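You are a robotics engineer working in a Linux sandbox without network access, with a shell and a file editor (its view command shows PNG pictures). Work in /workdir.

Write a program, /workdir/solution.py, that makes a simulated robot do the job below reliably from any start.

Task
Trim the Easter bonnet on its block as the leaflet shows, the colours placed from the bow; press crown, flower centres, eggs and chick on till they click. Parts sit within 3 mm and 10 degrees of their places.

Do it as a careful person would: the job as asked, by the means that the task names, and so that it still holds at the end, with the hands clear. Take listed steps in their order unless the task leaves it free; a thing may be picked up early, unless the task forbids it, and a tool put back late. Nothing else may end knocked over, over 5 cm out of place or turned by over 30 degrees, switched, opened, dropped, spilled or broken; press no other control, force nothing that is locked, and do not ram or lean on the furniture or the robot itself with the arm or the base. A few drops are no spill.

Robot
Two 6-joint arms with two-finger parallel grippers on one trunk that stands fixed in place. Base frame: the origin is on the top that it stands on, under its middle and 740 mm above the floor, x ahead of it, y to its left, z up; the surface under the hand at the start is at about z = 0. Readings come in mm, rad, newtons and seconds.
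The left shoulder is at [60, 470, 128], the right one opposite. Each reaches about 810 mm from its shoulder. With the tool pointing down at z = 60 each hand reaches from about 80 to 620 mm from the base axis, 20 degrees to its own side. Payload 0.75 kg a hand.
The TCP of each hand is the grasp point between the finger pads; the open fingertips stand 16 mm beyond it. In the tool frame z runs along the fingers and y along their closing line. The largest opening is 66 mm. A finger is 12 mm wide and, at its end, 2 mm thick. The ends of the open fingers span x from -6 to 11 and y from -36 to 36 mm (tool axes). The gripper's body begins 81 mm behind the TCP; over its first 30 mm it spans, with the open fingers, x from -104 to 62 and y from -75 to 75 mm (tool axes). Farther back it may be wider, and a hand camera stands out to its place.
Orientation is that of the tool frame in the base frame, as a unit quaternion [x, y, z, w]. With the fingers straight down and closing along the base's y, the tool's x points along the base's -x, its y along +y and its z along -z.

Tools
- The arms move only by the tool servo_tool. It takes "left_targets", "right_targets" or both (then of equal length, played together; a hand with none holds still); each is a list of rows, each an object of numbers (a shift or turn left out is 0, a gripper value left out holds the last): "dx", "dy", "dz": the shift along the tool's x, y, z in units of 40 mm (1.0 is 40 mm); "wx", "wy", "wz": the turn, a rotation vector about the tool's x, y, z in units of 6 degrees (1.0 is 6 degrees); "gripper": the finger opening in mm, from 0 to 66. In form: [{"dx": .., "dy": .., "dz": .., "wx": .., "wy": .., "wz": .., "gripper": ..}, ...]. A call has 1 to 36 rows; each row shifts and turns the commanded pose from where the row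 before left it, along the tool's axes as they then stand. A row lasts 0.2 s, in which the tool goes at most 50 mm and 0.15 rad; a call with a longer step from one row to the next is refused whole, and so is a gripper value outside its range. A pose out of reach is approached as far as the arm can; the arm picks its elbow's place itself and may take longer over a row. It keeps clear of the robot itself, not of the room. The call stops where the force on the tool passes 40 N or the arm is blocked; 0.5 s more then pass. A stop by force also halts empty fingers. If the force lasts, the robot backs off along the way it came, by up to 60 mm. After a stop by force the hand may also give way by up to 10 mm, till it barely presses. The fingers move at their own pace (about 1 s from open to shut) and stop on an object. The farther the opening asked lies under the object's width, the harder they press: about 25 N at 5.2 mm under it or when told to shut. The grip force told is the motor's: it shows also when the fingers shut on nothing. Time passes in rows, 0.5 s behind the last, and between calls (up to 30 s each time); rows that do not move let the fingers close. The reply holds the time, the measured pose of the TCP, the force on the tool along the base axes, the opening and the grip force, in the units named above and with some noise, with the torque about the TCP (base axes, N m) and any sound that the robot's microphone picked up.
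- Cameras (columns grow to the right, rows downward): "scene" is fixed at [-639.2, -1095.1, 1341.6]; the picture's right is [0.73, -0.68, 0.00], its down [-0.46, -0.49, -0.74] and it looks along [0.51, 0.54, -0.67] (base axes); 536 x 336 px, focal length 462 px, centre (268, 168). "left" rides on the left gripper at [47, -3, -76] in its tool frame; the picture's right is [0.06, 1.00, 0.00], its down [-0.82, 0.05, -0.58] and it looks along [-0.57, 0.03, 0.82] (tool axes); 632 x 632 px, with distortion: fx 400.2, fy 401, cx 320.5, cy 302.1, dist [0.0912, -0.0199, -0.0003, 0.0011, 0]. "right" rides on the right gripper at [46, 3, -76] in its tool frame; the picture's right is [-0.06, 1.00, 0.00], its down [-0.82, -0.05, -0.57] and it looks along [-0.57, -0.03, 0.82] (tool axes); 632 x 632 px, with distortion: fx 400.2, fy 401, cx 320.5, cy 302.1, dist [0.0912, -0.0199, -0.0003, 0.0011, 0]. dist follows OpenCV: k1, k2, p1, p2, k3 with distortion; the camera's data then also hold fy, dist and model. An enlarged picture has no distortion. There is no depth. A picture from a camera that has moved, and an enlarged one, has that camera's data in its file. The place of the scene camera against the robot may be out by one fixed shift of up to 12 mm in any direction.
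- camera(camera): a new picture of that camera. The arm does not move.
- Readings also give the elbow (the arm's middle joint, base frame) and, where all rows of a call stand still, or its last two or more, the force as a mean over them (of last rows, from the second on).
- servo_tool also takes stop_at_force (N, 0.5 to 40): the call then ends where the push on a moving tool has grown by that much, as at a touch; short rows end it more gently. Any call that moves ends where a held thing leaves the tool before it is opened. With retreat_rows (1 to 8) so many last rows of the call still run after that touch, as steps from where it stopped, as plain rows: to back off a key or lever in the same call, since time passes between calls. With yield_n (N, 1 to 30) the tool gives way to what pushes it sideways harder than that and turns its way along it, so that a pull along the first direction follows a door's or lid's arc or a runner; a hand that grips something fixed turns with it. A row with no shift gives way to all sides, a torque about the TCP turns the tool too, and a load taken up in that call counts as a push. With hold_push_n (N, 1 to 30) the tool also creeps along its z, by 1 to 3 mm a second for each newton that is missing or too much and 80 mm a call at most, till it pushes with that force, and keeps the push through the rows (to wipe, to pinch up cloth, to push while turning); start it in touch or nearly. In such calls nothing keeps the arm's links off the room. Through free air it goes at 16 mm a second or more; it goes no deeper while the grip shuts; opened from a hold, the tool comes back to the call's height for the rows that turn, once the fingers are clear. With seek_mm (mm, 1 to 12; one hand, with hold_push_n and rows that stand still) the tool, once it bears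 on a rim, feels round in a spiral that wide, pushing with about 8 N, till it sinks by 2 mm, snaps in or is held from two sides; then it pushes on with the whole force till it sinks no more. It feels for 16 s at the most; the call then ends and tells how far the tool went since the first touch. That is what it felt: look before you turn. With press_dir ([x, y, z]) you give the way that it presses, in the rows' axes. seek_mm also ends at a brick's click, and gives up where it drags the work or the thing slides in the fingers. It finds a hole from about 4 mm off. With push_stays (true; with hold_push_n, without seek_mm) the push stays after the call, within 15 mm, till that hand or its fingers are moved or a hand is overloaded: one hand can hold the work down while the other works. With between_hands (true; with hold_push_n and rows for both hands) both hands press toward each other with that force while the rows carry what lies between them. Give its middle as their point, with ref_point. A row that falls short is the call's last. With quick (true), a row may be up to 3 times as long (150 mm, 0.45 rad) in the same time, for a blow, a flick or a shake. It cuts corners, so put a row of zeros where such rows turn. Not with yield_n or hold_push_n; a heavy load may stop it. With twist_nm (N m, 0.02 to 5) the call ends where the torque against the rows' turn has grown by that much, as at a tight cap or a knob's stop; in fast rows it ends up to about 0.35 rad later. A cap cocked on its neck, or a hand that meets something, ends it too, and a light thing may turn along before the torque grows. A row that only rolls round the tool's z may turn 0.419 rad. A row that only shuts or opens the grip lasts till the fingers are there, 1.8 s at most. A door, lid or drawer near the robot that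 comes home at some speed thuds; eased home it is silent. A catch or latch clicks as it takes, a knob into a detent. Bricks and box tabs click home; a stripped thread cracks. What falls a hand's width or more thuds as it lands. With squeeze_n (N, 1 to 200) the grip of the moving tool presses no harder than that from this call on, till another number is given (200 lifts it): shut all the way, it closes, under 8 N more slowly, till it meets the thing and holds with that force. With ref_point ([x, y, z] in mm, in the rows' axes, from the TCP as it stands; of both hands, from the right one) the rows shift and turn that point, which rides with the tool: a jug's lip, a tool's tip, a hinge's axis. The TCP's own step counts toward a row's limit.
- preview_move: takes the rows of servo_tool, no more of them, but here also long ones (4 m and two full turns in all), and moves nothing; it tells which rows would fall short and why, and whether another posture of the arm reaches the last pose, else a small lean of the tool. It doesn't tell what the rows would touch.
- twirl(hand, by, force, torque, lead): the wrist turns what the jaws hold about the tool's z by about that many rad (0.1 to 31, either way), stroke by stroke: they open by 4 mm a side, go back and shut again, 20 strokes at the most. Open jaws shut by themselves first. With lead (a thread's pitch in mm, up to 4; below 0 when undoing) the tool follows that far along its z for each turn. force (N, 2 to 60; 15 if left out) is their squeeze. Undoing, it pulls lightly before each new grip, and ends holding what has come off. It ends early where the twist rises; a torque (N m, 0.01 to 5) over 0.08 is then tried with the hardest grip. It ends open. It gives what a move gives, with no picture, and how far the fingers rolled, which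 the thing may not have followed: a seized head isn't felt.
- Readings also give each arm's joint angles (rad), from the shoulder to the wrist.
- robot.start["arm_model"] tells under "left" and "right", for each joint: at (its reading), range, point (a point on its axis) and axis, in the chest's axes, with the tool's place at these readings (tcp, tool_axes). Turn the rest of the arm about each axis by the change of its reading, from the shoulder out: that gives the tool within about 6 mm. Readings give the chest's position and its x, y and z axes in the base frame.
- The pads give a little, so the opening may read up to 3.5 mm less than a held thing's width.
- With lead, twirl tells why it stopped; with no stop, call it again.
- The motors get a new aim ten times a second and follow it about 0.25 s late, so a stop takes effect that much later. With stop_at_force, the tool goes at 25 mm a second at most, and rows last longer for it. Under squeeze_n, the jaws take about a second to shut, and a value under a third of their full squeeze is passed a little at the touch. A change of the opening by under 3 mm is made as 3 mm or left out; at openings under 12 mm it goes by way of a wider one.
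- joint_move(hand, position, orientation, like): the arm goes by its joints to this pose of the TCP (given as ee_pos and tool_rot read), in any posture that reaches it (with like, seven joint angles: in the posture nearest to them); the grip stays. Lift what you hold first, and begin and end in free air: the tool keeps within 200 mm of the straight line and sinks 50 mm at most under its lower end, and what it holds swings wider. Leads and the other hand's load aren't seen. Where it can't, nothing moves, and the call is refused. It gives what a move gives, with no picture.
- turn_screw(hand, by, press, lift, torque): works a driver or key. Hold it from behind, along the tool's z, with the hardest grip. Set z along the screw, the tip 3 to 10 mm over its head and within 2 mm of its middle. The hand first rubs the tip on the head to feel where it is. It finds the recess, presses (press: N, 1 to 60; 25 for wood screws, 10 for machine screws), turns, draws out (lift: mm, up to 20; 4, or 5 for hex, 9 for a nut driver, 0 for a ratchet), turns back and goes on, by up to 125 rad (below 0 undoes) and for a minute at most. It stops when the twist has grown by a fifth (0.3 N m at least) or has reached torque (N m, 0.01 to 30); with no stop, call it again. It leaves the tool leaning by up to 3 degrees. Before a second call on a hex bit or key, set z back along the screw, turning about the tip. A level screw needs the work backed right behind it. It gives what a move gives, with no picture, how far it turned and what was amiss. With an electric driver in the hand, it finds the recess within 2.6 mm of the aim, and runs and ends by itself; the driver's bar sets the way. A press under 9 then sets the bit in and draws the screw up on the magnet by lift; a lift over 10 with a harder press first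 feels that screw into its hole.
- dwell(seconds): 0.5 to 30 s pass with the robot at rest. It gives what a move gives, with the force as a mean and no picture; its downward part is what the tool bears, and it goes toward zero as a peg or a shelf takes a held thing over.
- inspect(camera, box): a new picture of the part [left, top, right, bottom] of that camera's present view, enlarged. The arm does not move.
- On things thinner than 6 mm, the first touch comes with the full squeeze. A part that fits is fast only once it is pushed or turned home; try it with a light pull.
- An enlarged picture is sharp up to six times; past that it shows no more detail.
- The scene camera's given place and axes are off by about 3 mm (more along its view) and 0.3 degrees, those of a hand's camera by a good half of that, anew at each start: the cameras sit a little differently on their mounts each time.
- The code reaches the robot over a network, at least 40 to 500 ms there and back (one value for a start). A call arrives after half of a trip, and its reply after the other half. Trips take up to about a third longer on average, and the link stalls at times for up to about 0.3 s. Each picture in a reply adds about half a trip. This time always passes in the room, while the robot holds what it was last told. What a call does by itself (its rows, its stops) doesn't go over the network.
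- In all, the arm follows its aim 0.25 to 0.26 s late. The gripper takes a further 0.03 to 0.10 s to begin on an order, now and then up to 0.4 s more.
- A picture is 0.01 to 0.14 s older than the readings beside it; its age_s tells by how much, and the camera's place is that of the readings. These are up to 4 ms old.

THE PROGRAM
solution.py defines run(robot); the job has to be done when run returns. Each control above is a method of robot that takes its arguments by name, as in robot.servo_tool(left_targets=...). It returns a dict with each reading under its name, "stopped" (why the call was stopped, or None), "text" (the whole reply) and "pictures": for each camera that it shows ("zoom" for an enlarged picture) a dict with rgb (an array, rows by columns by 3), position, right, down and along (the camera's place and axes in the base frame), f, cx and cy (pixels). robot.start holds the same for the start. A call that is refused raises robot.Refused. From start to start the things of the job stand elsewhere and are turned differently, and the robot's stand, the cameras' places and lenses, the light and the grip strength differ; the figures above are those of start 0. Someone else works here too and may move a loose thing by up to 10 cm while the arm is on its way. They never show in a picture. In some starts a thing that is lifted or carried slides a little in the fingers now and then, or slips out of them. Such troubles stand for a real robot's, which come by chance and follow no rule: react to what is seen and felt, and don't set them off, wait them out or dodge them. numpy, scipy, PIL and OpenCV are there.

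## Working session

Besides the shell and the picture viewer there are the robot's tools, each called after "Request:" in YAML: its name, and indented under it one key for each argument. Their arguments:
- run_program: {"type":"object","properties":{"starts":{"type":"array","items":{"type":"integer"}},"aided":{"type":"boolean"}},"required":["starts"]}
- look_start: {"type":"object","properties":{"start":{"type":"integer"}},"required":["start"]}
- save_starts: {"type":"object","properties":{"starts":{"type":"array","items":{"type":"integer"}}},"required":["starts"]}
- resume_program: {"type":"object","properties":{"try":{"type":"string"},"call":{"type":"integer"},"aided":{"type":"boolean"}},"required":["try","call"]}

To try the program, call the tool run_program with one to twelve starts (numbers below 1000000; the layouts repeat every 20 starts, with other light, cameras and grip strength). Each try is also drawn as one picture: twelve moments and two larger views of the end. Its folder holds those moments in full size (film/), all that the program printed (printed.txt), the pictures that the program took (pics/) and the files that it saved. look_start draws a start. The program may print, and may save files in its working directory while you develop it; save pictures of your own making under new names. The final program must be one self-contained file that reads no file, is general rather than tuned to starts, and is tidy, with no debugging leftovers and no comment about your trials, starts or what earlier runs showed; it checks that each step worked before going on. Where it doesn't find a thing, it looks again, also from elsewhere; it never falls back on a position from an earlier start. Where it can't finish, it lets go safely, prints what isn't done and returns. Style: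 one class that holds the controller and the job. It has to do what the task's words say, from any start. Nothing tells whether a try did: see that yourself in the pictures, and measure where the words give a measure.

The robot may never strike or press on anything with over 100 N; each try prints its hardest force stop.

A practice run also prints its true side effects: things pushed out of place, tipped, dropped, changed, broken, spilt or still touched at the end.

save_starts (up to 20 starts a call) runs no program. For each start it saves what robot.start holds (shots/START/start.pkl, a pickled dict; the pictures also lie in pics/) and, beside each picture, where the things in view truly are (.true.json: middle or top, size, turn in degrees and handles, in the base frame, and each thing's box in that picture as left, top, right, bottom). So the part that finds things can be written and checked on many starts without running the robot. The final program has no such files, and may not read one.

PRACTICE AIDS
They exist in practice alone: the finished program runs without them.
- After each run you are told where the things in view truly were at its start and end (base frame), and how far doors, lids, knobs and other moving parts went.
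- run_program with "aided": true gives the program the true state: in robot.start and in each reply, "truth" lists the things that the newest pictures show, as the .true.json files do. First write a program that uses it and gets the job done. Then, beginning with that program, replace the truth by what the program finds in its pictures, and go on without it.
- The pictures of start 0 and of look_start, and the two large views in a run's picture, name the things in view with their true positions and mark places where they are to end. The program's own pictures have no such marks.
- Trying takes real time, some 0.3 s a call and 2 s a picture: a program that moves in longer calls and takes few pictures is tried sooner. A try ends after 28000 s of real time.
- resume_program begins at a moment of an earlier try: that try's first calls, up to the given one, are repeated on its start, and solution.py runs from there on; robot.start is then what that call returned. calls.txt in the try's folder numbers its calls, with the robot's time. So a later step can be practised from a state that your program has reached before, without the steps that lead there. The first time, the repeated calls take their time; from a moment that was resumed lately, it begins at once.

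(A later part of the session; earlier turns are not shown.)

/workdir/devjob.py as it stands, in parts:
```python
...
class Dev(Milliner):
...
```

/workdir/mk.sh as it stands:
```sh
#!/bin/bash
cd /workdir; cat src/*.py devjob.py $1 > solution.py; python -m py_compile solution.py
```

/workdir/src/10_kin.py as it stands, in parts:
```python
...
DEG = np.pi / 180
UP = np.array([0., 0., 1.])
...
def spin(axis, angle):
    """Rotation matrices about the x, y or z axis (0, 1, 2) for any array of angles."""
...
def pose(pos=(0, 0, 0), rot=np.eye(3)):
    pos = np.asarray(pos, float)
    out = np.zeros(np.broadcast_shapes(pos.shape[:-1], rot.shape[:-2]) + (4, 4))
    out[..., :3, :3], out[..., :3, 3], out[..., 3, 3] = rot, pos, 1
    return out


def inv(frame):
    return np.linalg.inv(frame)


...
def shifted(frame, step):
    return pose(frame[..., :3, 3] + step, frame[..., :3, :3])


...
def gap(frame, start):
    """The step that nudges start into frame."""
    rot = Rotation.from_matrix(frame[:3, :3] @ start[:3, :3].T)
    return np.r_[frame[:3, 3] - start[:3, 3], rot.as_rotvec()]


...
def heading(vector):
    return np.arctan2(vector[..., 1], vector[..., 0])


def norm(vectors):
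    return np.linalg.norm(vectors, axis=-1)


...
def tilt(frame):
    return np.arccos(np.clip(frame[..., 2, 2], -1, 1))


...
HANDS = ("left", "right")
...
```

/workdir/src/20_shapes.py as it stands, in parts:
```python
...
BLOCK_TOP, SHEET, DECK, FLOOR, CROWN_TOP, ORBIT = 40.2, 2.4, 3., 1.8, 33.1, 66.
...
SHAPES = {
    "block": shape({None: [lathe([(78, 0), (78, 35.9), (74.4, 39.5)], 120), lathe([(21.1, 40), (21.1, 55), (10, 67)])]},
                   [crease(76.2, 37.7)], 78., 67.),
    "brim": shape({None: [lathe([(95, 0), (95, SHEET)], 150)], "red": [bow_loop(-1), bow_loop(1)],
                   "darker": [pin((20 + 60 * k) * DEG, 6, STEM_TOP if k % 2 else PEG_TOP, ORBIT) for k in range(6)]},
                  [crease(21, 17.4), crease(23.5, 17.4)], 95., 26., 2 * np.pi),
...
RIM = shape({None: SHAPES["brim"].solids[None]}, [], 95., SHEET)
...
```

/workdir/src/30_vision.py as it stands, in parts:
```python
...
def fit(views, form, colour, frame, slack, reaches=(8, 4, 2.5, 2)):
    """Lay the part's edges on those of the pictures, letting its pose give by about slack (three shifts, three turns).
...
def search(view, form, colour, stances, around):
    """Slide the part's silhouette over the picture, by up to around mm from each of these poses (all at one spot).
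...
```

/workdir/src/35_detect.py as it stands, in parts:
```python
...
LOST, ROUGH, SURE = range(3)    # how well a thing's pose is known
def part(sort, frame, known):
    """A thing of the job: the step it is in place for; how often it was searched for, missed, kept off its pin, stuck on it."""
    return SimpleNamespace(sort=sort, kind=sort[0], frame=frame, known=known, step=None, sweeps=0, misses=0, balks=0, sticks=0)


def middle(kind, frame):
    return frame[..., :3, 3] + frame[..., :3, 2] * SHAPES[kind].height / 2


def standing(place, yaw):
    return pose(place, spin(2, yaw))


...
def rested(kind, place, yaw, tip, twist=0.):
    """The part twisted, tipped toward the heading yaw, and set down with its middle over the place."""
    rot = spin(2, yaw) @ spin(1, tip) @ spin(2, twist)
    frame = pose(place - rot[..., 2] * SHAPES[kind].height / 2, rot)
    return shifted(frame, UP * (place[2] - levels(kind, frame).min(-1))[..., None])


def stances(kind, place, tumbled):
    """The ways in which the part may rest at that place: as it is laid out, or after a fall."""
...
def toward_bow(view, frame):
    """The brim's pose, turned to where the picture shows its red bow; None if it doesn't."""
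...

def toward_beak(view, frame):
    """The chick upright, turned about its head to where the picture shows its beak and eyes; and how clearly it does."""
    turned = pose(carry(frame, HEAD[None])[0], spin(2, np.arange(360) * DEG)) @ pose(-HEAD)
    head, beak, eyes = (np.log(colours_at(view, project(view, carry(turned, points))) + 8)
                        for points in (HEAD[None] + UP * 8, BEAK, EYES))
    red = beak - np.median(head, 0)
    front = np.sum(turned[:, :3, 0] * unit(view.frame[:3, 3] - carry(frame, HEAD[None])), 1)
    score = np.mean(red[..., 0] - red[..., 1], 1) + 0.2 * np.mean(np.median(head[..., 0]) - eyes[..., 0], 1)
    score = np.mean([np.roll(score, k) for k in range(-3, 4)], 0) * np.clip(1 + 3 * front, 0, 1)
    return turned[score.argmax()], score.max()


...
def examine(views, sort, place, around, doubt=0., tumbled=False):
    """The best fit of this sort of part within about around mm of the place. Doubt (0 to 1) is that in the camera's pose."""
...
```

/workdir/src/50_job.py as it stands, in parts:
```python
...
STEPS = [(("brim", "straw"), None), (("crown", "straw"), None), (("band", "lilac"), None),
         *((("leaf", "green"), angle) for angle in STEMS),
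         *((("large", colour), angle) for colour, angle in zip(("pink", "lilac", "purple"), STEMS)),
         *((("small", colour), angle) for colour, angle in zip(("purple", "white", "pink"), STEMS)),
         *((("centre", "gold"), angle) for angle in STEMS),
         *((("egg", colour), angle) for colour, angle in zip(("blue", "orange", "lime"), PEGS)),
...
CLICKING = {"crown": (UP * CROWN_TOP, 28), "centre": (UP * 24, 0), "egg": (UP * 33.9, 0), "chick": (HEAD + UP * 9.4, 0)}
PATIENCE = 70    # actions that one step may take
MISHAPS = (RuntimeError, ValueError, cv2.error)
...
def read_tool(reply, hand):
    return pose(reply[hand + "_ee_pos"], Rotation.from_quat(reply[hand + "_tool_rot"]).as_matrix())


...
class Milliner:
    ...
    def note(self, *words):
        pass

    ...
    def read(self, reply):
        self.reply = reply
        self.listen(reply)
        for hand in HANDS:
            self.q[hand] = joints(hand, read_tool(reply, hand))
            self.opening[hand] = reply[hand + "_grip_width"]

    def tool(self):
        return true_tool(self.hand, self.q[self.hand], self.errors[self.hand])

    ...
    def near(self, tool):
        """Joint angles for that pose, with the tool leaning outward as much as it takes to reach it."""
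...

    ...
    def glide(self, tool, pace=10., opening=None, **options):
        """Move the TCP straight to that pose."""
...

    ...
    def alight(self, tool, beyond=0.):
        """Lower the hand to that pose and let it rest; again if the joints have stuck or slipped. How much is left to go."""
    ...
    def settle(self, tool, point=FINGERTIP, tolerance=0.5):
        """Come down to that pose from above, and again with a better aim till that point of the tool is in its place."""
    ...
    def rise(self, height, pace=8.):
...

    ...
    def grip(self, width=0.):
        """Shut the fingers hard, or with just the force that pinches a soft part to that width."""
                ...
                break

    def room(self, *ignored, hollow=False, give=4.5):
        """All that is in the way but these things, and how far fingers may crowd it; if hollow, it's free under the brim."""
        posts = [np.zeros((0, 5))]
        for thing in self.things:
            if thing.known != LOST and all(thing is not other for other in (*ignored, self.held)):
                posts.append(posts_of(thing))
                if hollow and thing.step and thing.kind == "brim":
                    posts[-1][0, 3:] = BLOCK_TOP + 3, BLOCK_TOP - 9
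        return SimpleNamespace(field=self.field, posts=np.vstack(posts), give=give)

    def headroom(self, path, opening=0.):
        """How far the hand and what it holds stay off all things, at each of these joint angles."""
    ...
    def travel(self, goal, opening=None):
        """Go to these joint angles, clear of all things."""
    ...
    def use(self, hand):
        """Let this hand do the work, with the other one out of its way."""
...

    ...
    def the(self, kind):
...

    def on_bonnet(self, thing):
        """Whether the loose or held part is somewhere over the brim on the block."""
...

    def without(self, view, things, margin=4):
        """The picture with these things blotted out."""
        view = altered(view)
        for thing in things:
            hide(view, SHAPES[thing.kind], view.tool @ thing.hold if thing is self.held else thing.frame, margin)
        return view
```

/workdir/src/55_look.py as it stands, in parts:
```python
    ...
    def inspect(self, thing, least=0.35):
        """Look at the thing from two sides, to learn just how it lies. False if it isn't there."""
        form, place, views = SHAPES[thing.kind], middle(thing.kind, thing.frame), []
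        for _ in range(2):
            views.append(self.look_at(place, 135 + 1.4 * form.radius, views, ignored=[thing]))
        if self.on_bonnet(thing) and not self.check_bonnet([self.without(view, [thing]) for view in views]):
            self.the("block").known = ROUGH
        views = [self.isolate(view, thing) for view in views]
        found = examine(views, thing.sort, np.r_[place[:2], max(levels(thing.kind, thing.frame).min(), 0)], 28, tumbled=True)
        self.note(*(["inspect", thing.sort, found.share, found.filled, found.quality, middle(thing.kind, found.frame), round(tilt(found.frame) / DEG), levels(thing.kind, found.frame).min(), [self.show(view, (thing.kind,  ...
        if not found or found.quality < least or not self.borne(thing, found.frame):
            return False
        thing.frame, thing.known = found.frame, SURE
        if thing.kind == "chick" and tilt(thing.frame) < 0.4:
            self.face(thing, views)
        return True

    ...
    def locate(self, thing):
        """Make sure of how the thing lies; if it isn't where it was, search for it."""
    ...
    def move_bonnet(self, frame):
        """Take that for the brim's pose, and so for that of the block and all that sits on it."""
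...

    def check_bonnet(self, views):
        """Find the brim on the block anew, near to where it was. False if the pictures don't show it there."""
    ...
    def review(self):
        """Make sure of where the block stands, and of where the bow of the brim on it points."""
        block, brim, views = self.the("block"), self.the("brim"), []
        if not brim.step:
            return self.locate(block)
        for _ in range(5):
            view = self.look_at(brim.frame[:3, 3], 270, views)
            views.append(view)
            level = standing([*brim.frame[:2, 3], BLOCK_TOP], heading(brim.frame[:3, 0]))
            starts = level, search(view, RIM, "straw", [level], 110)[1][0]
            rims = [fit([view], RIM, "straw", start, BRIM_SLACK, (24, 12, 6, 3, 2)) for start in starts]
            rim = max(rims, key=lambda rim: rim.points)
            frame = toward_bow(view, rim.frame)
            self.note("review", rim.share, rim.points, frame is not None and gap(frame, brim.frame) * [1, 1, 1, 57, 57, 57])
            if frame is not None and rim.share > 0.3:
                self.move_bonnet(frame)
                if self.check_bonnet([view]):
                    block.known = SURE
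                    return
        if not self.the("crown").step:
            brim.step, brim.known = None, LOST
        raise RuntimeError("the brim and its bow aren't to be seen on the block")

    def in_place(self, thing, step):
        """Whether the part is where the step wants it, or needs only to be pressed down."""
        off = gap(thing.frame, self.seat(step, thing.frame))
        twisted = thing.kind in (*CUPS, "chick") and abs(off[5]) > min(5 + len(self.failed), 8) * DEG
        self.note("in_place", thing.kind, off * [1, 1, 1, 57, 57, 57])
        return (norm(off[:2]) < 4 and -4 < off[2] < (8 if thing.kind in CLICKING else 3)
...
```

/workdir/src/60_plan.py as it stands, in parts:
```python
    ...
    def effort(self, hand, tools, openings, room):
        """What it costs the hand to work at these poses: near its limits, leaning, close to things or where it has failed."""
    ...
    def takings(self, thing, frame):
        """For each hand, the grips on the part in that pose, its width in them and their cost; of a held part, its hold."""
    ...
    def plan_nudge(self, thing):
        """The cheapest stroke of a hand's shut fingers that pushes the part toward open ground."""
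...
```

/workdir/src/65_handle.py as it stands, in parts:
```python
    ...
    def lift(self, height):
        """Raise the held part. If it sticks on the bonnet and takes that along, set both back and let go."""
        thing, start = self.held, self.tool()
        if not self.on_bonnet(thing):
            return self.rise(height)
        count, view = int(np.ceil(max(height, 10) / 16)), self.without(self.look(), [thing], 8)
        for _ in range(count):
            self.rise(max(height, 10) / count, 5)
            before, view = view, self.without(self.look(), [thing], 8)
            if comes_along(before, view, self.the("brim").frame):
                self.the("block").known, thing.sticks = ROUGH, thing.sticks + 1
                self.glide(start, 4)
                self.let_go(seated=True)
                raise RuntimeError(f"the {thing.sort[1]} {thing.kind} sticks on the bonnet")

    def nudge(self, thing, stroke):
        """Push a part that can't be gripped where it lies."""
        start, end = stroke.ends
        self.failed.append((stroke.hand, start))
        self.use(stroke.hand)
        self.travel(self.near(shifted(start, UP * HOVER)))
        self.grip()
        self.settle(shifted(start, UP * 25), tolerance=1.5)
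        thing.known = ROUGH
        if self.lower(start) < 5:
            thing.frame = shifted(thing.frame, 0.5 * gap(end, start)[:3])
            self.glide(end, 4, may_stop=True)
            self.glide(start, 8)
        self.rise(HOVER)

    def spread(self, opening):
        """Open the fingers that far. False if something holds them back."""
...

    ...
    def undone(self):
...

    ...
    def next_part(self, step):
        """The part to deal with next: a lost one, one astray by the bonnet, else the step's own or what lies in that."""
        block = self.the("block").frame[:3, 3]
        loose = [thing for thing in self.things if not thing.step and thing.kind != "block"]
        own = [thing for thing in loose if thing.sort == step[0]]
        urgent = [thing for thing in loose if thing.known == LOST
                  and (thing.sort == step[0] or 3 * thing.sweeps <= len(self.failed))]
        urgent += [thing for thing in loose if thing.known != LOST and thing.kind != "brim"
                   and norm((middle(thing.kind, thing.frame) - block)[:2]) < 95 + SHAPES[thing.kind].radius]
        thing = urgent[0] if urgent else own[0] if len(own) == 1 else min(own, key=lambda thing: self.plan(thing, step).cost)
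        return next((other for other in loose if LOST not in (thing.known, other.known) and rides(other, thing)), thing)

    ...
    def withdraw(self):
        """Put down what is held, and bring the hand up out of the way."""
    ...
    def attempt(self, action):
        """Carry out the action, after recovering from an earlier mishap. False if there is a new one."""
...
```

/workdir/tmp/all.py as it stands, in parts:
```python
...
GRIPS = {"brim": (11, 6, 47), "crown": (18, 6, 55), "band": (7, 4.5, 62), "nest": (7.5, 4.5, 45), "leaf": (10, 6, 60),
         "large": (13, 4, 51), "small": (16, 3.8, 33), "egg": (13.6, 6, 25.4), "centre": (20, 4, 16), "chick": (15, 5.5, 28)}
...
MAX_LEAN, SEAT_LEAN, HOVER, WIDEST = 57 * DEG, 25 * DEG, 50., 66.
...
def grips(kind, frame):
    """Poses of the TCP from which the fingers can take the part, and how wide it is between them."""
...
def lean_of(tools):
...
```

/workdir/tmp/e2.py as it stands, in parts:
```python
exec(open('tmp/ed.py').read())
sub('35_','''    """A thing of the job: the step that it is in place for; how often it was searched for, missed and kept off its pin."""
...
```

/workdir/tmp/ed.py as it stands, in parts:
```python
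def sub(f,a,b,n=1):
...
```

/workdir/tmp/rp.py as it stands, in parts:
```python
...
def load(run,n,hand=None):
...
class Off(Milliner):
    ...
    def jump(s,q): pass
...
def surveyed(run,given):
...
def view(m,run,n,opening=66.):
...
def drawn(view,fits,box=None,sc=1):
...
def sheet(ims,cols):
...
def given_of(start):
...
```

View /workdir/tmp/m.png

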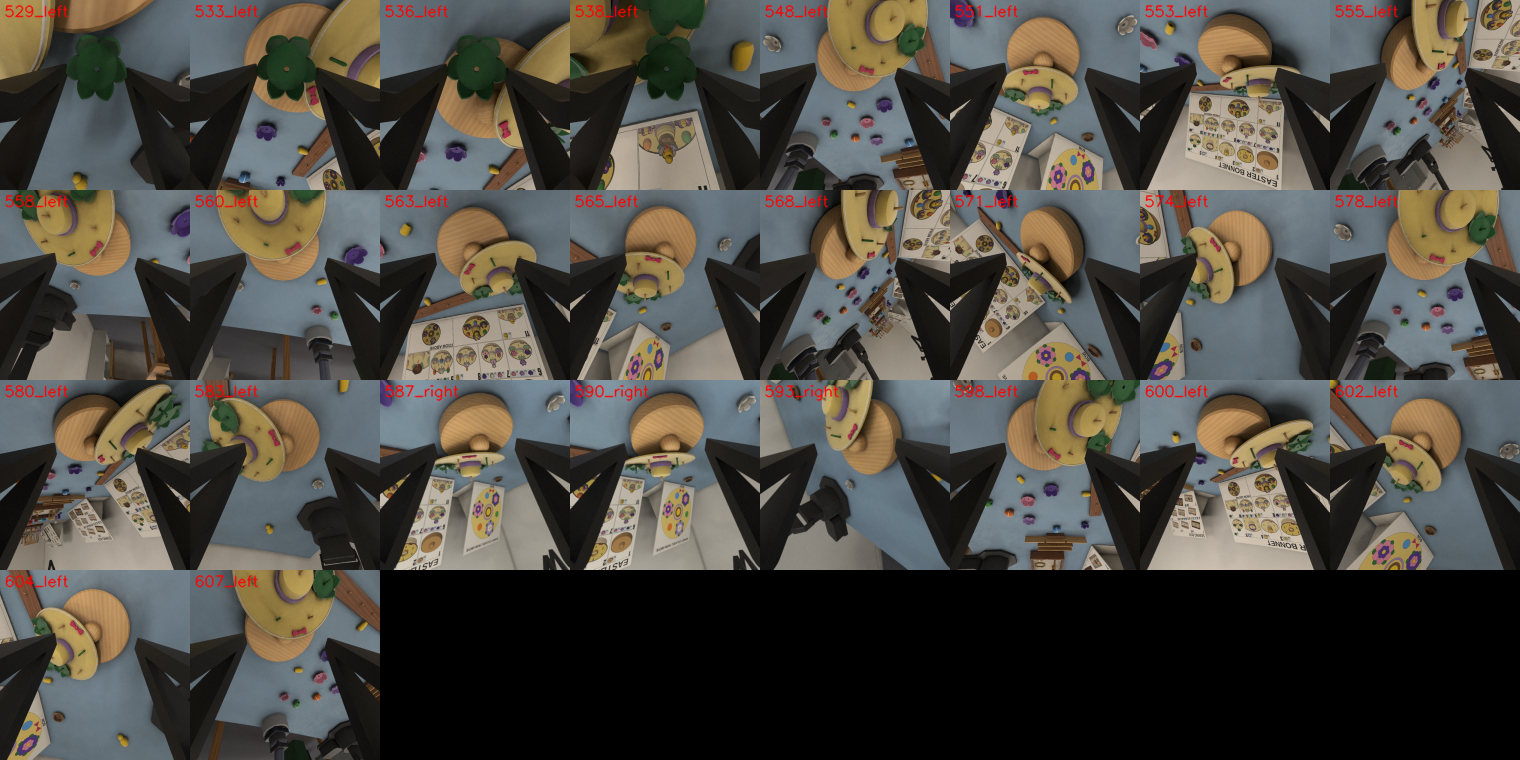

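```bash
cd /workdir && cat > tmp/p2.py <<'EOF'
import json,glob,numpy as np
for s in range(20):
    T={}
    for f in glob.glob(f'shots/{s}/pics/*.true.json'):
        d=json.load(open(f));d=d if isinstance(d,list) else d.get('things',d)
        for t in d:
            p=t.get('middle') or t.get('top');T[(t['name'],tuple(p))]=p
    if s==0: print(d[0])
    b=[p for (n,_),p in T.items() if 'block' in n]
    if not b: print(s,'no block');continue
    print(s,sorted((round(float(np.hypot(p[0]-b[0][0],p[1]-b[0][1]))),n) for (n,_),p in T.items())[1:4])
EOF
python tmp/p2.py
```

```text
Traceback (most recent call last):
  File "/workdir/tmp/p2.py", line 7, in <module>
    p=t.get('middle') or t.get('top');T[(t['name'],tuple(p))]=p
                                                   ~~~~~^^^
TypeError: 'NoneType' object is not iterable
```

```bash
cd /workdir && python - <<'EOF'
import json,glob
d=json.load(open('shots/0/pics/000_scene.true.json'));print(str(d)[:500])
EOF
cat > tmp/p3.py <<'EOF'
exec(open('/workdir/tmp/rp.py').read())
import time
run='082_start227';m=surveyed(run,given_of(227))
brim,block=m.the('brim'),m.the('block');place=np.array([319.,225,0]);ims=[]
for ns in ((548,551,553,555,558),(560,563,565,568,571),(574,578,580,583,587),(590,593,598,600,602)):
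    V=[view(m,run,n) for n in ns]
    for k in (2,3,5):
        t=time.time();f=examine(V[:k],brim.sort,place,130,tumbled=True)
        print(ns[:k],f and (round(f.quality,2),round(f.share,2),round(f.filled,2),f.frame[:3,3],round(tilt(f.frame)/DEG,1),round(heading(f.frame[:3,0])/DEG)),round(time.time()-t,1))
    if f:
        brim.frame=f.frame;b=examine([m.without(v,[brim]) for v in V],block.sort,place,110);print('  block',b and (b.quality,b.shown,b.frame[:3,3]))
        ims.append(drawn(V[0],[(SHAPES['brim'],f.frame)]+([(SHAPES['block'],b.frame)] if b else [])))
sheet(ims,2)
EOF
python tmp/p3.py
```

```text
{'time_s': 0.0, 'things': [{'name': 'wooden hat block', 'centre': [253.0, -26.0, 34.0], 'size': [156.0, 156.0, 67.0], 'yaw': -89.0, 'tilt': 0, 'foot_top_z': [0.0, 67.0], 'box': [229, 165, 267, 197]}, {'name': 'bonnet brim', 'centre': [215.0, 233.0, 13.0], 'size': [190.0, 190.0, 26.0], 'yaw': -125.0, 'tilt': 0, 'foot_top_z': [0.0, 27.0], 'box': [181, 144, 224, 173]}, {'name': 'lilac hatband', 'centre': [407.0, 190.0, 7.0], 'size': [62.0, 62.0, 13.0], 'yaw': 14.0, 'tilt': 0, 'foot_top_z': [0.0, 13
(548, 551) (np.float64(0.61), np.float64(0.73), np.float64(0.83), array([393.36, 267.72,  36.08]), np.float64(21.8), -132) 1.5
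(548, 551, 553) None 0.2
(548, 551, 553, 555, 558) None 0.4
(560, 563) (np.float64(0.43), np.float64(0.51), np.float64(0.85), array([395.24, 269.07,  39.55]), np.float64(19.0), -132) 1.8
(560, 563, 565) (np.float64(0.18), np.float64(0.24), np.float64(0.74), array([395.26, 274.35,  58.21]), np.float64(14.8), -128) 0.6
(560, 563, 565, 568, 571) None 0.3
(574, 578) (np.float64(0.14), np.float64(0.25), np.float64(0.58), array([382.95, 267.84,  86.3 ]), np.float64(10.1), -139) 1.4
(574, 578, 580) None 0.2
(574, 578, 580, 583, 587) None 0.3
(590, 593) None 0.1
(590, 593, 598) None 0.2
(590, 593, 598, 600, 602) None 0.4Traceback (most recent call last):
  File "/workdir/tmp/p3.py", line 13, in <module>
    sheet(ims,2)
    ~~~~~^^^^^^^
  File "<string>", line 28, in sheet
    return _nx.concatenate(arrs, 0, dtype=dtype, casting=casting)
           ~~~~~~~~~~~~~~~^^^^^^^^^^^^^^^^^^^^^^^^^^^^^^^^^^^^^^^
ValueError: need at least one array to concatenate
```

```bash
cd /workdir && sed -i "s/t.get('middle') or t.get('top')/t['centre']/; /if s==0/d" tmp/p2.py && python tmp/p2.py; cat > tmp/p3.py <<'EOF'
exec(open('/workdir/tmp/rp.py').read())
import time
run='082_start227';m=surveyed(run,given_of(227))
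brim,block=m.the('brim'),m.the('block');place=np.array([319.,225,0]);ims=[]
def leaning_rim(views,place):
    slack,fits=[30,30,20,.2,.2,.01],[]
    for view in views:
        scores,frames=search(view,RIM,"straw",stances("brim",place,True),150)
        for frame in frames[np.argsort(-scores)[:3]]:
            frame=fit([view],RIM,"straw",frame,slack,(32,16,8,4)).frame
            fits.append(fit(views,RIM,"straw",frame,slack,(24,12,6,3,2)))
    print([round(f.share,2) for f in fits])
    return max(fits,key=lambda f:f.points)
for ns in ((548,551,553,555,558),(560,563,565,568,571),(574,578,580,583,587),(590,593,598,600,602)):
    V=[view(m,run,n) for n in ns]
    t=time.time();f=leaning_rim(V,place)
    print(ns,round(f.share,2),f.frame[:3,3],round(tilt(f.frame)/DEG,1),[b is not None and round(heading(b[:3,0])/DEG) for b in [toward_bow(v,f.frame) for v in V]],round(time.time()-t,1))
    brim.frame=f.frame;W=[m.without(v,[brim]) for v in V]
    b=examine(W,block.sort,place,110);print('  block',b and (b.quality,b.shown,b.frame[:3,3]))
    b=fit(W,SHAPES['block'],'wood',pose(place+[8,-6,0]),[20,20,1,.01,.01,.1],(32,16,8,4,2));print('  block',b.share,b.points,b.frame[:3,3])
    ims.append(drawn(V[0],[(RIM,f.frame)]+([(SHAPES['block'],b.frame)] if b else [])))
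sheet(ims,2)
EOF
python tmp/p3.py
```

```text
0 [(98, 'blue felt egg'), (157, 'felt leaf ring'), (207, 'bonnet crown')]
1 [(153, 'bonnet crown'), (182, 'large purple flower'), (185, 'felt leaf ring')]
2 [(171, 'large purple flower'), (196, 'lilac hatband'), (198, 'small pink flower')]
3 [(144, 'bonnet crown'), (167, 'large purple flower'), (175, 'small white flower')]
4 [(146, 'felt chick'), (148, 'bonnet crown'), (149, 'felt leaf ring')]
5 [(137, 'large purple flower'), (165, 'bonnet crown'), (177, 'felt leaf ring')]
6 [(144, 'small white flower'), (147, 'large purple flower'), (151, 'felt leaf ring')]
7 [(170, 'small white flower'), (171, 'bonnet crown'), (178, 'large purple flower')]
8 [(137, 'large purple flower'), (166, 'felt leaf ring'), (210, 'bonnet brim')]
9 [(153, 'large purple flower'), (178, 'bonnet crown'), (180, 'felt leaf ring')]
10 [(129, 'small white flower'), (158, 'felt leaf ring'), (194, 'bonnet crown')]
11 [(152, 'bonnet crown'), (158, 'small white flower'), (167, 'flower centre')]
12 [(135, 'large pink flower'), (143, 'large purple flower'), (173, 'lilac hatband')]
13 [(144, 'bonnet crown'), (169, 'large purple flower'), (192, 'felt leaf ring')]
14 [(143, 'bonnet crown'), (147, 'large purple flower'), (182, 'felt leaf ring')]
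15 [(123, 'small purple flower'), (146, 'bonnet crown'), (173, 'flower centre')]
16 [(133, 'small white flower'), (138, 'large purple flower'), (152, 'bonnet crown')]
17 [(172, 'bonnet crown'), (173, 'large purple flower'), (187, 'small white flower')]
18 [(143, 'large purple flower'), (159, 'bonnet crown'), (175, 'felt leaf ring')]
19 [(152, 'small white flower'), (157, 'felt leaf ring'), (165, 'bonnet crown')]
[np.float64(0.18), np.float64(0.18), np.float64(0.19), np.float64(0.67), np.float64(0.68), np.float64(0.68), np.float64(0.17), np.float64(0.22), np.float64(0.17), np.float64(0.39), np.float64(0.16), np.float64(0.15), np.float64(0.48), np.float64(0.2), np.float64(0.68)]
(548, 551, 553, 555, 558) 0.68 [393.19 267.57  36.35] 22.0 [-133, -133, -133, -134, -133] 1.8
  block (np.float64(0.8903640590891216), np.float64(0.49375520399666945), array([318.75, 226.11,   0.62]))
  block 0.9139784946236559 510.0 [318.75 226.12   0.63]
[np.float64(0.18), np.float64(0.14), np.float64(0.19), np.float64(0.21), np.float64(0.22), np.float64(0.69), np.float64(0.19), np.float64(0.21), np.float64(0.7), np.float64(0.69), np.float64(0.7), np.float64(0.19), np.float64(0.05), np.float64(0.08), np.float64(0.05)]
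(560, 563, 565, 568, 571) 0.7 [393.39 267.61  36.4 ] 21.9 [-133, -134, -133, -134, -133] 1.8
  block (np.float64(0.8267636792264521), np.float64(0.5087427144046628), array([318.85, 226.03,   0.35]))
  block 0.8259325044404974 465.0 [318.84 226.01   0.31]
[np.float64(0.15), np.float64(0.16), np.float64(0.13), np.float64(0.18), np.float64(0.17), np.float64(0.18), np.float64(0.64), np.float64(0.13), np.float64(0.64), np.float64(0.64), np.float64(0.6), np.float64(0.64), np.float64(0.01), np.float64(0.01), np.float64(0.01)]
(574, 578, 580, 583, 587) 0.64 [393.43 267.49  36.1 ] 21.9 [-133, -133, -134, -133, -132] 1.8
  block (np.float64(0.7635825831737757), np.float64(0.5620316402997502), array([318.82, 225.95,   0.23]))
  block 0.7872340425531915 481.0 [318.83 225.97   0.24]
[np.float64(0.01), np.float64(0.03), np.float64(0.02), np.float64(0.16), np.float64(0.15), np.float64(0.12), np.float64(0.13), np.float64(0.13), np.float64(0.13), np.float64(0.64), np.float64(0.16), np.float64(0.52), np.float64(0.18), np.float64(0.16), np.float64(0.65)]
(590, 593, 598, 600, 602) 0.65 [393.38 267.54  35.64] 21.9 [-132, -132, -134, -132, -132] 1.8
  block (np.float64(0.7994866811182219), np.float64(0.5503746877601998), array([318.75, 225.82,   0.1 ]))
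  block 0.8145025295109612 483.0 [318.76 225.84   0.12]
```

View /workdir/tmp/m.png

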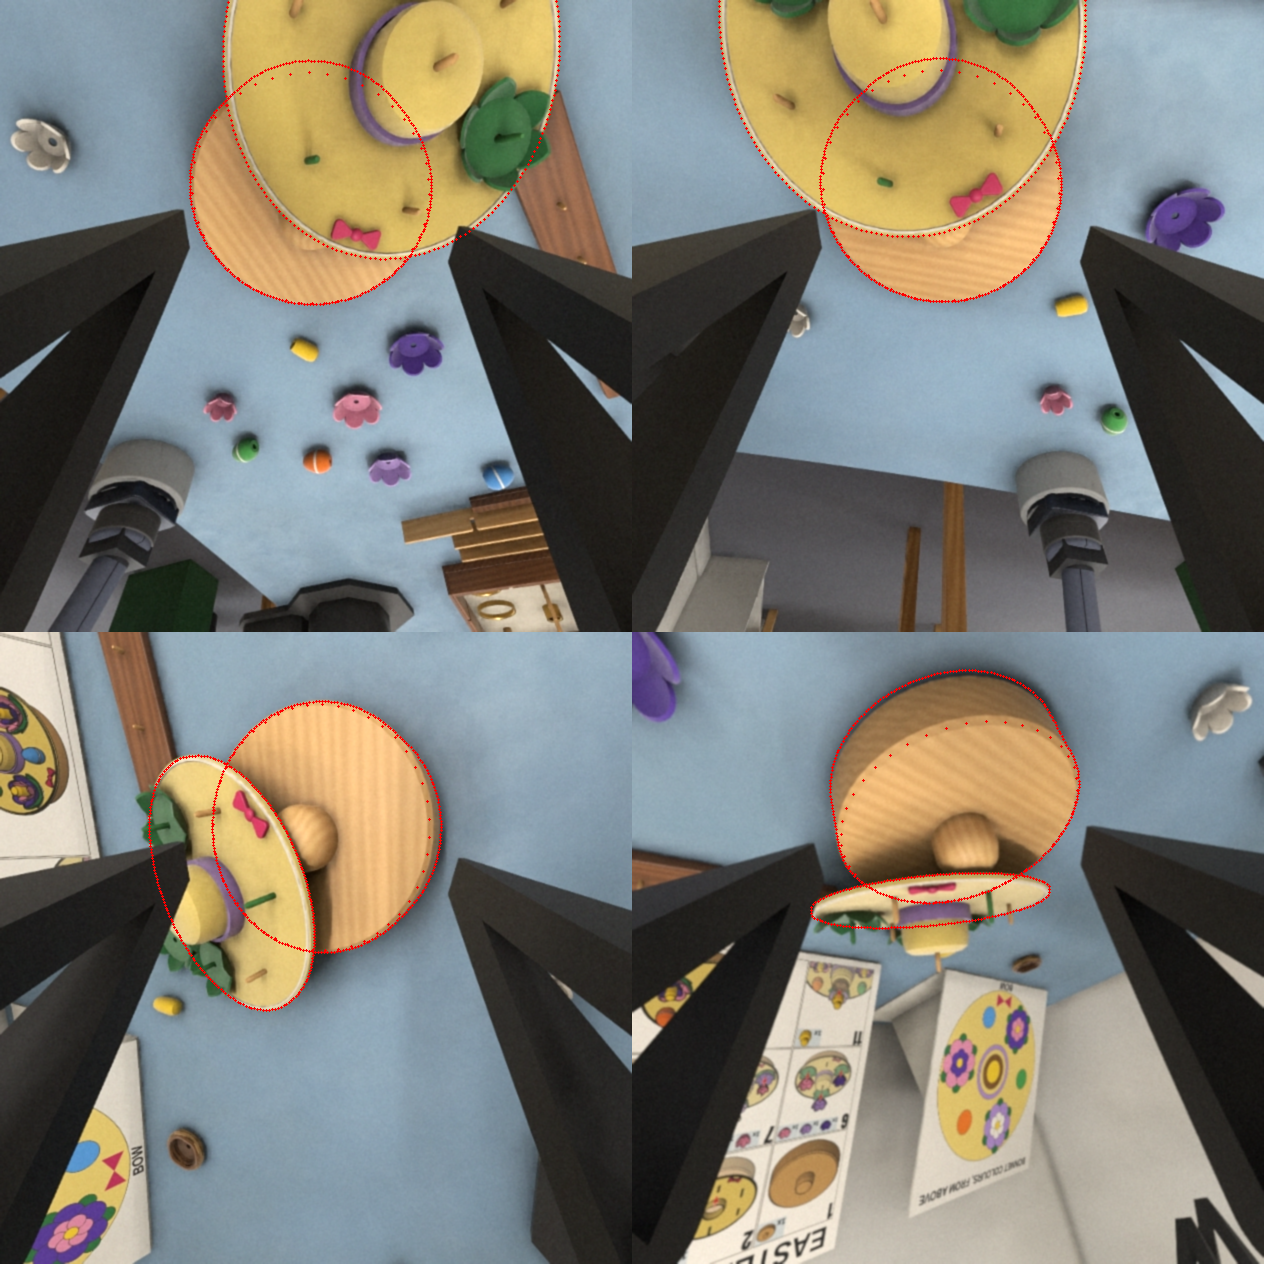

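```bash
cd /workdir && cat tmp/ed.py && cat > tmp/e1.py <<'EOF'
exec(open('tmp/ed.py').read())
sub('35_','''def toward_beak(''','''def leaning_brim(views, place):
    """The pose of the brim that lies or leans somewhere near the place; None if the pictures don't show it and its bow."""
    slack, fits = [30, 30, 20, 0.2, 0.2, 0.01], []
    for view in views:
        scores, frames = search(view, RIM, "straw", stances("brim", place, True), 150)
        starts = [fit([view], RIM, "straw", frame, slack, (32, 16, 8, 4)).frame for frame in frames[np.argsort(-scores)[:3]]]
        fits += [fit(views, RIM, "straw", start, slack, (24, 12, 6, 3, 2)) for start in starts]
    rim = max(fits, key=lambda rim: rim.points)
    return next((frame for view in views if rim.share > 0.35 and (frame := toward_bow(view, rim.frame)) is not None), None)


def toward_beak(''')
sub('50_','''                    posts[-1][0, 3:] = BLOCK_TOP + 3, BLOCK_TOP - 9
''','''                    posts[-1][0, 3:] = BLOCK_TOP + 3, BLOCK_TOP - 9
                elif thing.step and thing.kind == "brim":   # no crowding here: a finger that gets under the brim lifts it
                    posts.append([[*thing.frame[:2, 3], EAVES + give, BLOCK_TOP - 10, -np.inf]])
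''')
sub('50_','''PATIENCE = 70 ''','''EAVES = 99.      # this far from the block's middle, things rise clear of the brim
PATIENCE = 70 ''')
sub('50_','''    def without(self''','''    def overhang(self, thing):
        """How far the loose or held part has to move away from the block to be clear of the brim's place, and which way."""
        form, frame = SHAPES[thing.kind], self.tool() @ thing.hold if thing is self.held else thing.frame
        away = (middle(thing.kind, frame) - self.the("block").frame[:3, 3]) * [1, 1, 0]
        return EAVES + max(form.radius, form.height / 2) - norm(away), spin(2, heading(away))[:, 0]

    def without(self''')
sub('55_','''        if self.on_bonnet(thing) and not self.check_bonnet([self.without(view, [thing]) for view in views]):
            self.the("block").known = ROUGH
''','''        checked = self.on_bonnet(thing) and self.check_bonnet([self.without(view, [thing]) for view in views])
        if self.the("brim").step and self.overhang(thing)[0] > 0 and not checked:
            self.the("block").known = ROUGH
''')
sub('55_','''        if not self.the("crown").step:
            brim.step, brim.known = None, LOST
        raise RuntimeError("the brim and its bow aren't to be seen on the block")
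''','''        if not self.the("crown").step:
            brim.step, brim.known = None, LOST
        elif (frame := leaning_brim(views, place)) is not None and (tilt(frame) > 0.06 or abs(frame[2, 3] - BLOCK_TOP) > 8):
            self.move_bonnet(frame)
            base = examine([self.without(view, [brim]) for view in views], block.sort, place, 110)
            block.frame = base.frame if base and base.quality > 0.5 else pose(place)
            return self.remount()
        raise RuntimeError("the brim and its bow aren't to be seen on the block")
''')
sub('55_','''            return self.locate(block)
        for _ in range(5):''','''            return self.locate(block)
        place = block.frame[:3, 3]
        for _ in range(5):''')
sub('65_','''        if not self.on_bonnet(thing):
            return self.rise(height)
''','''        if not self.on_bonnet(thing):
            depth, way = self.overhang(thing)
            if self.the("brim").step and depth > 0 and (start @ thing.hold)[2, 3] < BLOCK_TOP:
                self.glide(shifted(start, depth * way + UP * 4), 4)
            return self.rise(height)
''')
sub('65_','''"""Raise the held part. If it sticks on the bonnet and takes that along, set both back and let go."""''','''"""Raise the held part, past the brim's edge. If it sticks on the bonnet and takes that along, set both back."""''')
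sub('65_','''    def nudge(self''','''    def remount(self):
        """Take the bonnet that has come off its block by the crown, and set it back on."""
        brim, crown = self.the("brim"), self.the("crown")
        seat = standing([*self.the("block").frame[:2, 3], BLOCK_TOP], heading(brim.frame[:3, 0]))
        room = self.room(*(thing for thing in self.things if thing.step))
        takes = shifted(grips("crown", crown.frame)[0], 5 * crown.frame[:3, 2])
        puts = seat @ inv(brim.frame) @ takes
        costs = np.array([sum(self.effort(hand, tools, WIDEST, room) for tools in (takes, puts)) for hand in HANDS])
        costs += 20 * lean_of(puts) ** 2 + 200 * takes[:, 2, 1] ** 2
        side, k = np.unravel_index(costs.argmin(), costs.shape)
        self.note("remount", costs[side, k], brim.frame[:3, 3], tilt(brim.frame) / DEG, seat[:3, 3], lean_of(puts[k]) / DEG)
        if costs[side, k] == np.inf:
            raise RuntimeError("the bonnet is off its block and can't be reached")
        self.failed.append((HANDS[side], takes[k]))
        self.use(HANDS[side])
        self.travel(self.near(shifted(takes[k], UP * 80)), WIDEST)
        self.settle(shifted(takes[k], UP * 35), tolerance=1)
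        if self.alight(takes[k]) < 5:
            try:
                self.grip()
                self.note("crown gripped", self.opening[self.hand], gap(self.tool(), takes[k])[:3])
                if self.opening[self.hand] > 0.85 * GRIPS["crown"][2]:
                    self.rise(max(BLOCK_TOP + 55 - brim.frame[2, 3], 30), 6)
                    self.glide(shifted(puts[k], UP * 55), 6)
                    self.settle(shifted(puts[k], UP * 35), tolerance=1.5)
                    self.move_bonnet(seat)
                    self.note("remounted", self.alight(puts[k], 2.))
                    self.alight(puts[k], 2.)
            finally:
                self.spread(WIDEST)
        self.rise(80)

    def nudge(self''')
sub('65_','''                   and norm((middle(thing.kind, thing.frame) - block)[:2]) < 95 + SHAPES[thing.kind].radius]''','''                   and norm((middle(thing.kind, thing.frame) - block)[:2]) < 95 + SHAPES[thing.kind].radius]''')
EOF
cp -r src old/src_m_before && python tmp/e1.py && cat mkfinal.py && grep -n "remounted" src/65_handle.py
```

```text
def sub(f,a,b,n=1):
    f=[x for x in __import__('glob').glob('/workdir/src/*.py') if f in x][0];s=open(f).read()
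    assert s.count(a)>=1 and (n==0 or s.count(a)==n),(f,s.count(a),a)
    open(f,'w').write(s.replace(a,b))
import glob,re,subprocess
text=''.join(open(f).read() for f in sorted(glob.glob('/workdir/src/*.py')))
text=re.sub(r'    def (note|show)\(self, \*words\):\n        pass\n\n','',text)
text=re.sub(r'^ *self\.(note|show)\(.*\n','',text,flags=re.M)
open('/workdir/solution.py','w').write(text)
assert 'self.note' not in text and 'self.show(' not in text
compile(text,'solution.py','exec')
for k,l in enumerate(text.split('\n')):
    if len(l)>130: print(k+1,len(l),l)
print(len(text.split('\n')),'lines')
80:                    self.note("remounted", self.alight(puts[k], 2.))
```

```bash
cd /workdir && python - <<'EOF'
exec(open('tmp/ed.py').read())
sub('65_','''                    self.note("remounted", self.alight(puts[k], 2.))
                    self.alight(puts[k], 2.)
''','''                    self.alight(puts[k], 2.)
                    self.note("remounted", gap(self.tool(), puts[k])[:3])
''')
EOF
nproc; cat > tmp/p4.py <<'EOF'
import os
os.environ['OMP_NUM_THREADS']=os.environ['OPENBLAS_NUM_THREADS']='1'
exec(open('/workdir/tmp/rp.py').read())
from multiprocessing import Pool
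run='082_start227';m=surveyed(run,given_of(227));m.note=lambda *a:None;m.hand='left'
brim=m.the('brim');brim.step=STEPS[0];brim.frame=standing([319,225,BLOCK_TOP],-2.3)
for st in STEPS[1:5]:
    t=next(t for t in m.things if t.sort==st[0] and not t.step);t.step=st;t.known=SURE
m.move_bonnet(brim.frame)
def case(a):
    global EAVES
    kind,tip,r,b=a;t=next(t for t in m.things if t.kind==kind and not t.step);keep=t.frame,t.known
    t.frame=rested(kind,np.array([319+r*np.cos(b*DEG),225+r*np.sin(b*DEG),0]),1.,tip*DEG);t.known=SURE;out=[]
    st=next(s for s in STEPS if s[0]==t.sort and all(o.step!=s for o in m.things))
    for EAVES in (0,99):
        take=min(c.min() for _,_,c in m.takings(t,t.frame).values());out+=[round(float(take),1),round(float(m.plan_nudge(t).cost),1)]
    t.frame,t.known=keep
    return a,out
cases=[(k,tip,r,b) for k,tip,rs in (('leaf',180,(105,115)),('small',0,(92,103,112)),('centre',86,(87,97,107)),('egg',100,(92,104,114))) for r in rs for b in (110,200,330)]
with Pool(os.cpu_count()) as p:
    for a,o in p.imap(case,cases): print(a,o,flush=True)
EOF
time timeout 300 python tmp/p4.py
```

```text
2
('leaf', 180, 105, 110) [3.2, 2.5, 37.8, 12.3]
('leaf', 180, 105, 200) [43.0, -1.2, inf, 11.1]
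('leaf', 180, 105, 330) [inf, 2.3, inf, 17.3]
('leaf', 180, 115, 110) [1.6, -17.4, 2.3, -1.3]
('leaf', 180, 115, 200) [2.3, -19.8, 26.4, -2.6]
('leaf', 180, 115, 330) [4.8, -11.9, inf, -3.3]
('small', 0, 92, 110) [inf, 8.3, inf, 26.5]
('small', 0, 92, 200) [inf, 8.0, inf, 25.0]
('small', 0, 92, 330) [inf, inf, inf, inf]
('small', 0, 103, 110) [42.0, -9.4, inf, 3.0]
('small', 0, 103, 200) [3.0, -11.7, inf, 0.1]
('small', 0, 103, 330) [1.8, -4.6, inf, 19.8]
('small', 0, 112, 110) [1.8, -20.3, 35.8, -10.8]
('small', 0, 112, 200) [0.8, -21.6, 2.6, -13.0]
('small', 0, 112, 330) [1.0, -18.2, 1.7, -12.8]
('centre', 86, 87, 110) [inf, inf, inf, inf]
('centre', 86, 87, 200) [inf, 83.3, inf, 91.9]
('centre', 86, 87, 330) [inf, inf, inf, inf]
('centre', 86, 97, 110) [inf, -4.7, inf, 5.3]
('centre', 86, 97, 200) [inf, -8.2, inf, 5.0]
('centre', 86, 97, 330) [25.6, inf, inf, inf]
('centre', 86, 107, 110) [14.7, -16.8, inf, -8.3]
('centre', 86, 107, 200) [18.3, -21.5, inf, -11.3]
('centre', 86, 107, 330) [1.3, -17.1, 13.5, -9.2]
('egg', 100, 92, 110) [inf, 8.7, inf, 29.8]
('egg', 100, 92, 200) [inf, 8.5, inf, 25.5]
('egg', 100, 92, 330) [inf, inf, inf, inf]
('egg', 100, 104, 110) [inf, -9.9, inf, 1.3]
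('egg', 100, 104, 200) [31.7, -12.9, inf, -0.7]
('egg', 100, 104, 330) [1.6, -8.3, 42.1, 10.4]
('egg', 100, 114, 110) [13.8, -21.3, inf, -13.1]
('egg', 100, 114, 200) [1.9, -20.4, 16.8, -14.3]
('egg', 100, 114, 330) [1.0, -18.8, 1.3, -14.6]
real	1m26.881s
user	2m43.055s
sys	0m0.324s
```

```bash
cd /workdir && python - <<'EOF'
exec(open('tmp/ed.py').read())
sub('50_','''# no crowding here: a finger that gets under the brim lifts it''','''# more room here: a finger that gets under the brim lifts it''')
sub('50_','''EAVES + give, BLOCK_TOP - 10''','''EAVES + 4.5, BLOCK_TOP - 10''')
EOF
cat > tmp/o5.py <<'EOF'
exec(open('/workdir/tmp/rp.py').read())
run='082_start227';m=surveyed(run,given_of(227));m.opening={h:66. for h in HANDS};m.show=lambda *a:None
brim=m.the('brim');brim.step=STEPS[0];V=[view(m,run,n) for n in (494,497)]
brim.frame=toward_bow(V[0],standing([319,225,BLOCK_TOP],0))
for st in STEPS[1:3]:
    t=next(t for t in m.things if t.sort==st[0] and not t.step);t.step=st;t.known=SURE
leaves=[t for t in m.things if t.kind=='leaf']
for t,st in zip(leaves,STEPS[3:5]): t.step=st;t.known=SURE
m.move_bonnet(brim.frame);m.check_bonnet(V);m.check_bonnet(V)
t=leaves[2];t.frame=rested('leaf',np.array([281.,322,0]),0,np.pi);t.known=ROUGH
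d=dict(m.__dict__);d.pop('show');d.pop('queue',None);d.update(calls=443,command={},adrift=set(HANDS),hand='left',reply={},mishap=None)
pickle.dump(d,open('/workdir/tmp/ck_227.pkl','wb'))
EOF
python tmp/o5.py; cat > exp/s3.py <<'EOF'
def run(robot):
    m=Dev(robot,'/workdir/tmp/ck_227.pkl');m.robot.real=420
    for h in HANDS: m.command[h]=read_tool(robot.start,h)
    try:
        m.jump(m.q['left'])
        for _ in range(25):
            if m.undone()[0]!=STEPS[5]: break
            m.attempt(m.advance)
        print('=== displace')
        brim,block=m.the('brim'),m.the('block');was=brim.frame
        block.frame=shifted(block.frame,np.array([-20.,85,0]));m.remount();m.move_bonnet(was);block.known=ROUGH
        for _ in range(5):
            if block.known==SURE: break
            m.attempt(m.advance)
        m.withdraw()
    except Cap: print('CAP')
    print('END',len(m.undone()))
EOF
./mk.sh exp/s3.py
```

```text
bonnet 0.74 128.0 [ 0.56  0.29 -0.58 -0.36 -0.19  4.71] 39.62
bonnet 0.7 126.0 [-0.17 -0.01 -0.02  0.07  0.02  0.76] 39.59
```

Request:
resume_program:
  try: "082_start227"
  call: 443

```text
start 227: the program ran to its end; ended at 1468 s after 140 calls; force stops 0; side effects: hat crown is still touched; picture: runs/084_start227/film.png
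truly, at the start (base frame, mm): wooden hat block middle [314.0, 230.0, 34.0], turned -83.0 degrees; bonnet brim middle [323.0, 438.0, 13.0], turned -90.0 degrees; lilac hatband middle [470.0, 384.0, 7.0], turned -81.0 degrees; yarn nest middle [480.0, 549.0, 7.0], turned 39.0 degrees; felt leaf ring middle [114.0, 221.0, 6.0], turned 14.0 degrees; large pink flower middle [264.0, 3.0, 9.0], turned 0.0 degrees; small purple flower middle [483.0, -136.0, 9.0], turned 30.0 degrees; felt leaf ring middle [391.0, -82.0, 6.0], turned 10.0 degrees; large lilac flower middle [260.0, -109.0, 9.0], turned -164.0 degrees; small white flower middle [173.0, 325.0, 9.0], turned -93.0 degrees; felt leaf ring middle [169.0, -37.0, 6.0], turned -67.0 degrees; large purple flower middle [341.0, 54.0, 9.0], turned -53.0 degrees; small pink flower middle [137.0, 62.0, 9.0], turned -26.0 degrees; bonnet crown middle [473.0, 292.0, 26.0], turned -62.0 degrees; felt chick middle [245.0, 610.0, 12.0], turned 42.0 degrees; flower centre middle [481.0, 394.0, 11.0], turned -160.0 degrees
truly, at the end (base frame, mm): wooden hat block middle [318.0, 227.0, 34.0], turned -83.0 degrees; bonnet brim middle [308.0, 310.0, 50.0], turned -101.0 degrees; lilac hatband middle [306.0, 308.0, 47.0], turned -95.0 degrees; yarn nest middle [480.0, 549.0, 7.0], turned 39.0 degrees; felt leaf ring middle [285.0, 251.0, 69.0], turned 19.0 degrees; large pink flower middle [264.0, 3.0, 9.0], turned 0.0 degrees; small purple flower middle [483.0, -136.0, 9.0], turned 30.0 degrees; felt leaf ring middle [265.0, 354.0, 23.0], turned -37.0 degrees; large lilac flower middle [260.0, -109.0, 9.0], turned -164.0 degrees; small white flower middle [173.0, 325.0, 9.0], turned -93.0 degrees; felt leaf ring middle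 [373.0, 321.0, 45.0], turned -38.0 degrees; large purple flower middle [341.0, 54.0, 9.0], turned -53.0 degrees; small pink flower middle [137.0, 62.0, 9.0], turned -26.0 degrees; bonnet crown middle [299.0, 316.0, 72.0], turned -76.0 degrees; felt chick middle [245.0, 610.0, 12.0], turned 42.0 degrees; flower centre middle [484.0, 387.0, 8.0], turned -90.0 degrees
4  0.   -0.05] 0.88 0
[507 1275s l] gripped leaf -0.43 52.9 0.8 [-1.7  -0.25 -0.15]
[510 1280s l] searched
[510 1280s l] hold 0.58 0.97 [-1.15  0.06  2.    0.61 -8.27  0.38] 47.9
[510 1280s l] plan [ inf 9.32]
[512 1286s l] hold 0.58 0.97 [-0.1   0.01  0.08 -0.    0.81  0.11] 47.9
[514 1290s l] settled 0 [-0.33 -0.64 -3.68]
[516 1293s l] put -0.21 [ 0.66  0.17 -0.16 -0.28 -0.79 -0.1 ]
[519 1299s l] in_place leaf [197.52  43.5  -43.47   0.07   0.19 -25.54]
[519 1299s l] move (('leaf', 'green'), 320) ('leaf', 'green') 1.79 left True 0.0 0.2 [469.5  314.75   6.  ] 0.0
[522 1308s l] refit leaf 0.94 0.99 [ 0.32  2.49  1.01  0.01 -0.18  0.38] 1.0 0
[525 1315s l] settled 1 [-0.18  0.12 -0.16]
[526 1315s l] refit leaf 0.92 0.99 [-0.31 -0.08  0.02 -0.01 -0.09 -0.03] 1.0 0
[529 1320s l] refit leaf 0.89 0.99 [ 0.03 -0.27 -0.18  0.07 -0.06  0.03] 0.97 0
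[530 1323s l] gripped leaf -0.21 49.3 5.8 [-0.51  0.58 -0.1 ]
[532 1326s l] hold 0.8 0.98 [-2.56  0.09  1.96  0.02 -2.85  0.28] 47.9
[534 1332s l] hold 0.85 0.96 [-0.1   0.02  0.24  0.12 -0.32  0.08] 47.9
[534 1332s l] bonnet 0.93 43.0 [-0.5   0.44 -0.14 -0.07  0.05  0.22] 40.22
[537 1336s l] hold 0.83 0.96 [ 0.05  0.01 -0.07 -0.06  0.15 -0.03] 47.9
[537 1336s l] bonnet 0.97 138.0 [ 0.24  0.13 -0.25  0.14 -0.14  0.08] 39.96
[541 1346s l] settled 2 [ 0.21  0.01 -0.38]
[543 1348s l] hold 0.82 0.97 [-0.36 -0.02 -0.11  0.12 -2.28 -0.01] 47.9
[543 1348s l] entered [ 0.65 -0.47  0.18 -0.62 -2.48  0.06] [0.6, -0.7, 3.1]
[544 1351s l] lowered -1.28 [-0.42 -0.09 -1.28 -0.66 -2.31 -0.18] [-0.1, -1.1, 2.8]
[548 1357s l] bonnet 0.97 138.0 [-1.04  0.52  0.05  0.    0.1   0.42] 40.01
[548 1357s l] seat leaf 0.93 0.98
[548 1357s l] in_place leaf [-0.31  0.2   0.43 -0.04 -0.13 -0.38]
[548 1357s l] DONE (('leaf', 'green'), 320)
[548 1357s l] checkpoint 
=== displace
[548 1357s l] remount 1.05 [317.69 226.02  40.01] 0.2 [297.69 311.02  40.2 ] 0.17
[551 1365s l] settled 0 [-0.45  0.03 -2.31]
[554 1372s l] crown gripped 53.5 [-0.75  0.57 -0.09]
[559 1387s l] settled 1 [-0.23  0.94  0.09]
  [562] TEXT ['heard: pop'] ['heard']
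[562 1394s l] remounted [-0.81  0.72  3.61]
[566 1402s l] review 0.25 38.0 False
[569 1412s l] review 0.11 24.0 False
[572 1428s l] review 0.14 31.0 False
[574 1434s l] review 0.29 61.0 False
[577 1446s l] review 0.09 22.0 False
[577 1446s l] remount 2.03 [307.24 302.2   38.04] 23.24 [318.74 225.99  40.2 ] 0.16
[580 1460s l] settled 0 [ 0.67 -0.13 -1.08]
[583 1468s l] crown gripped 58.0 [-1.54 -0.18 -0.27]
CAP
END 17
```

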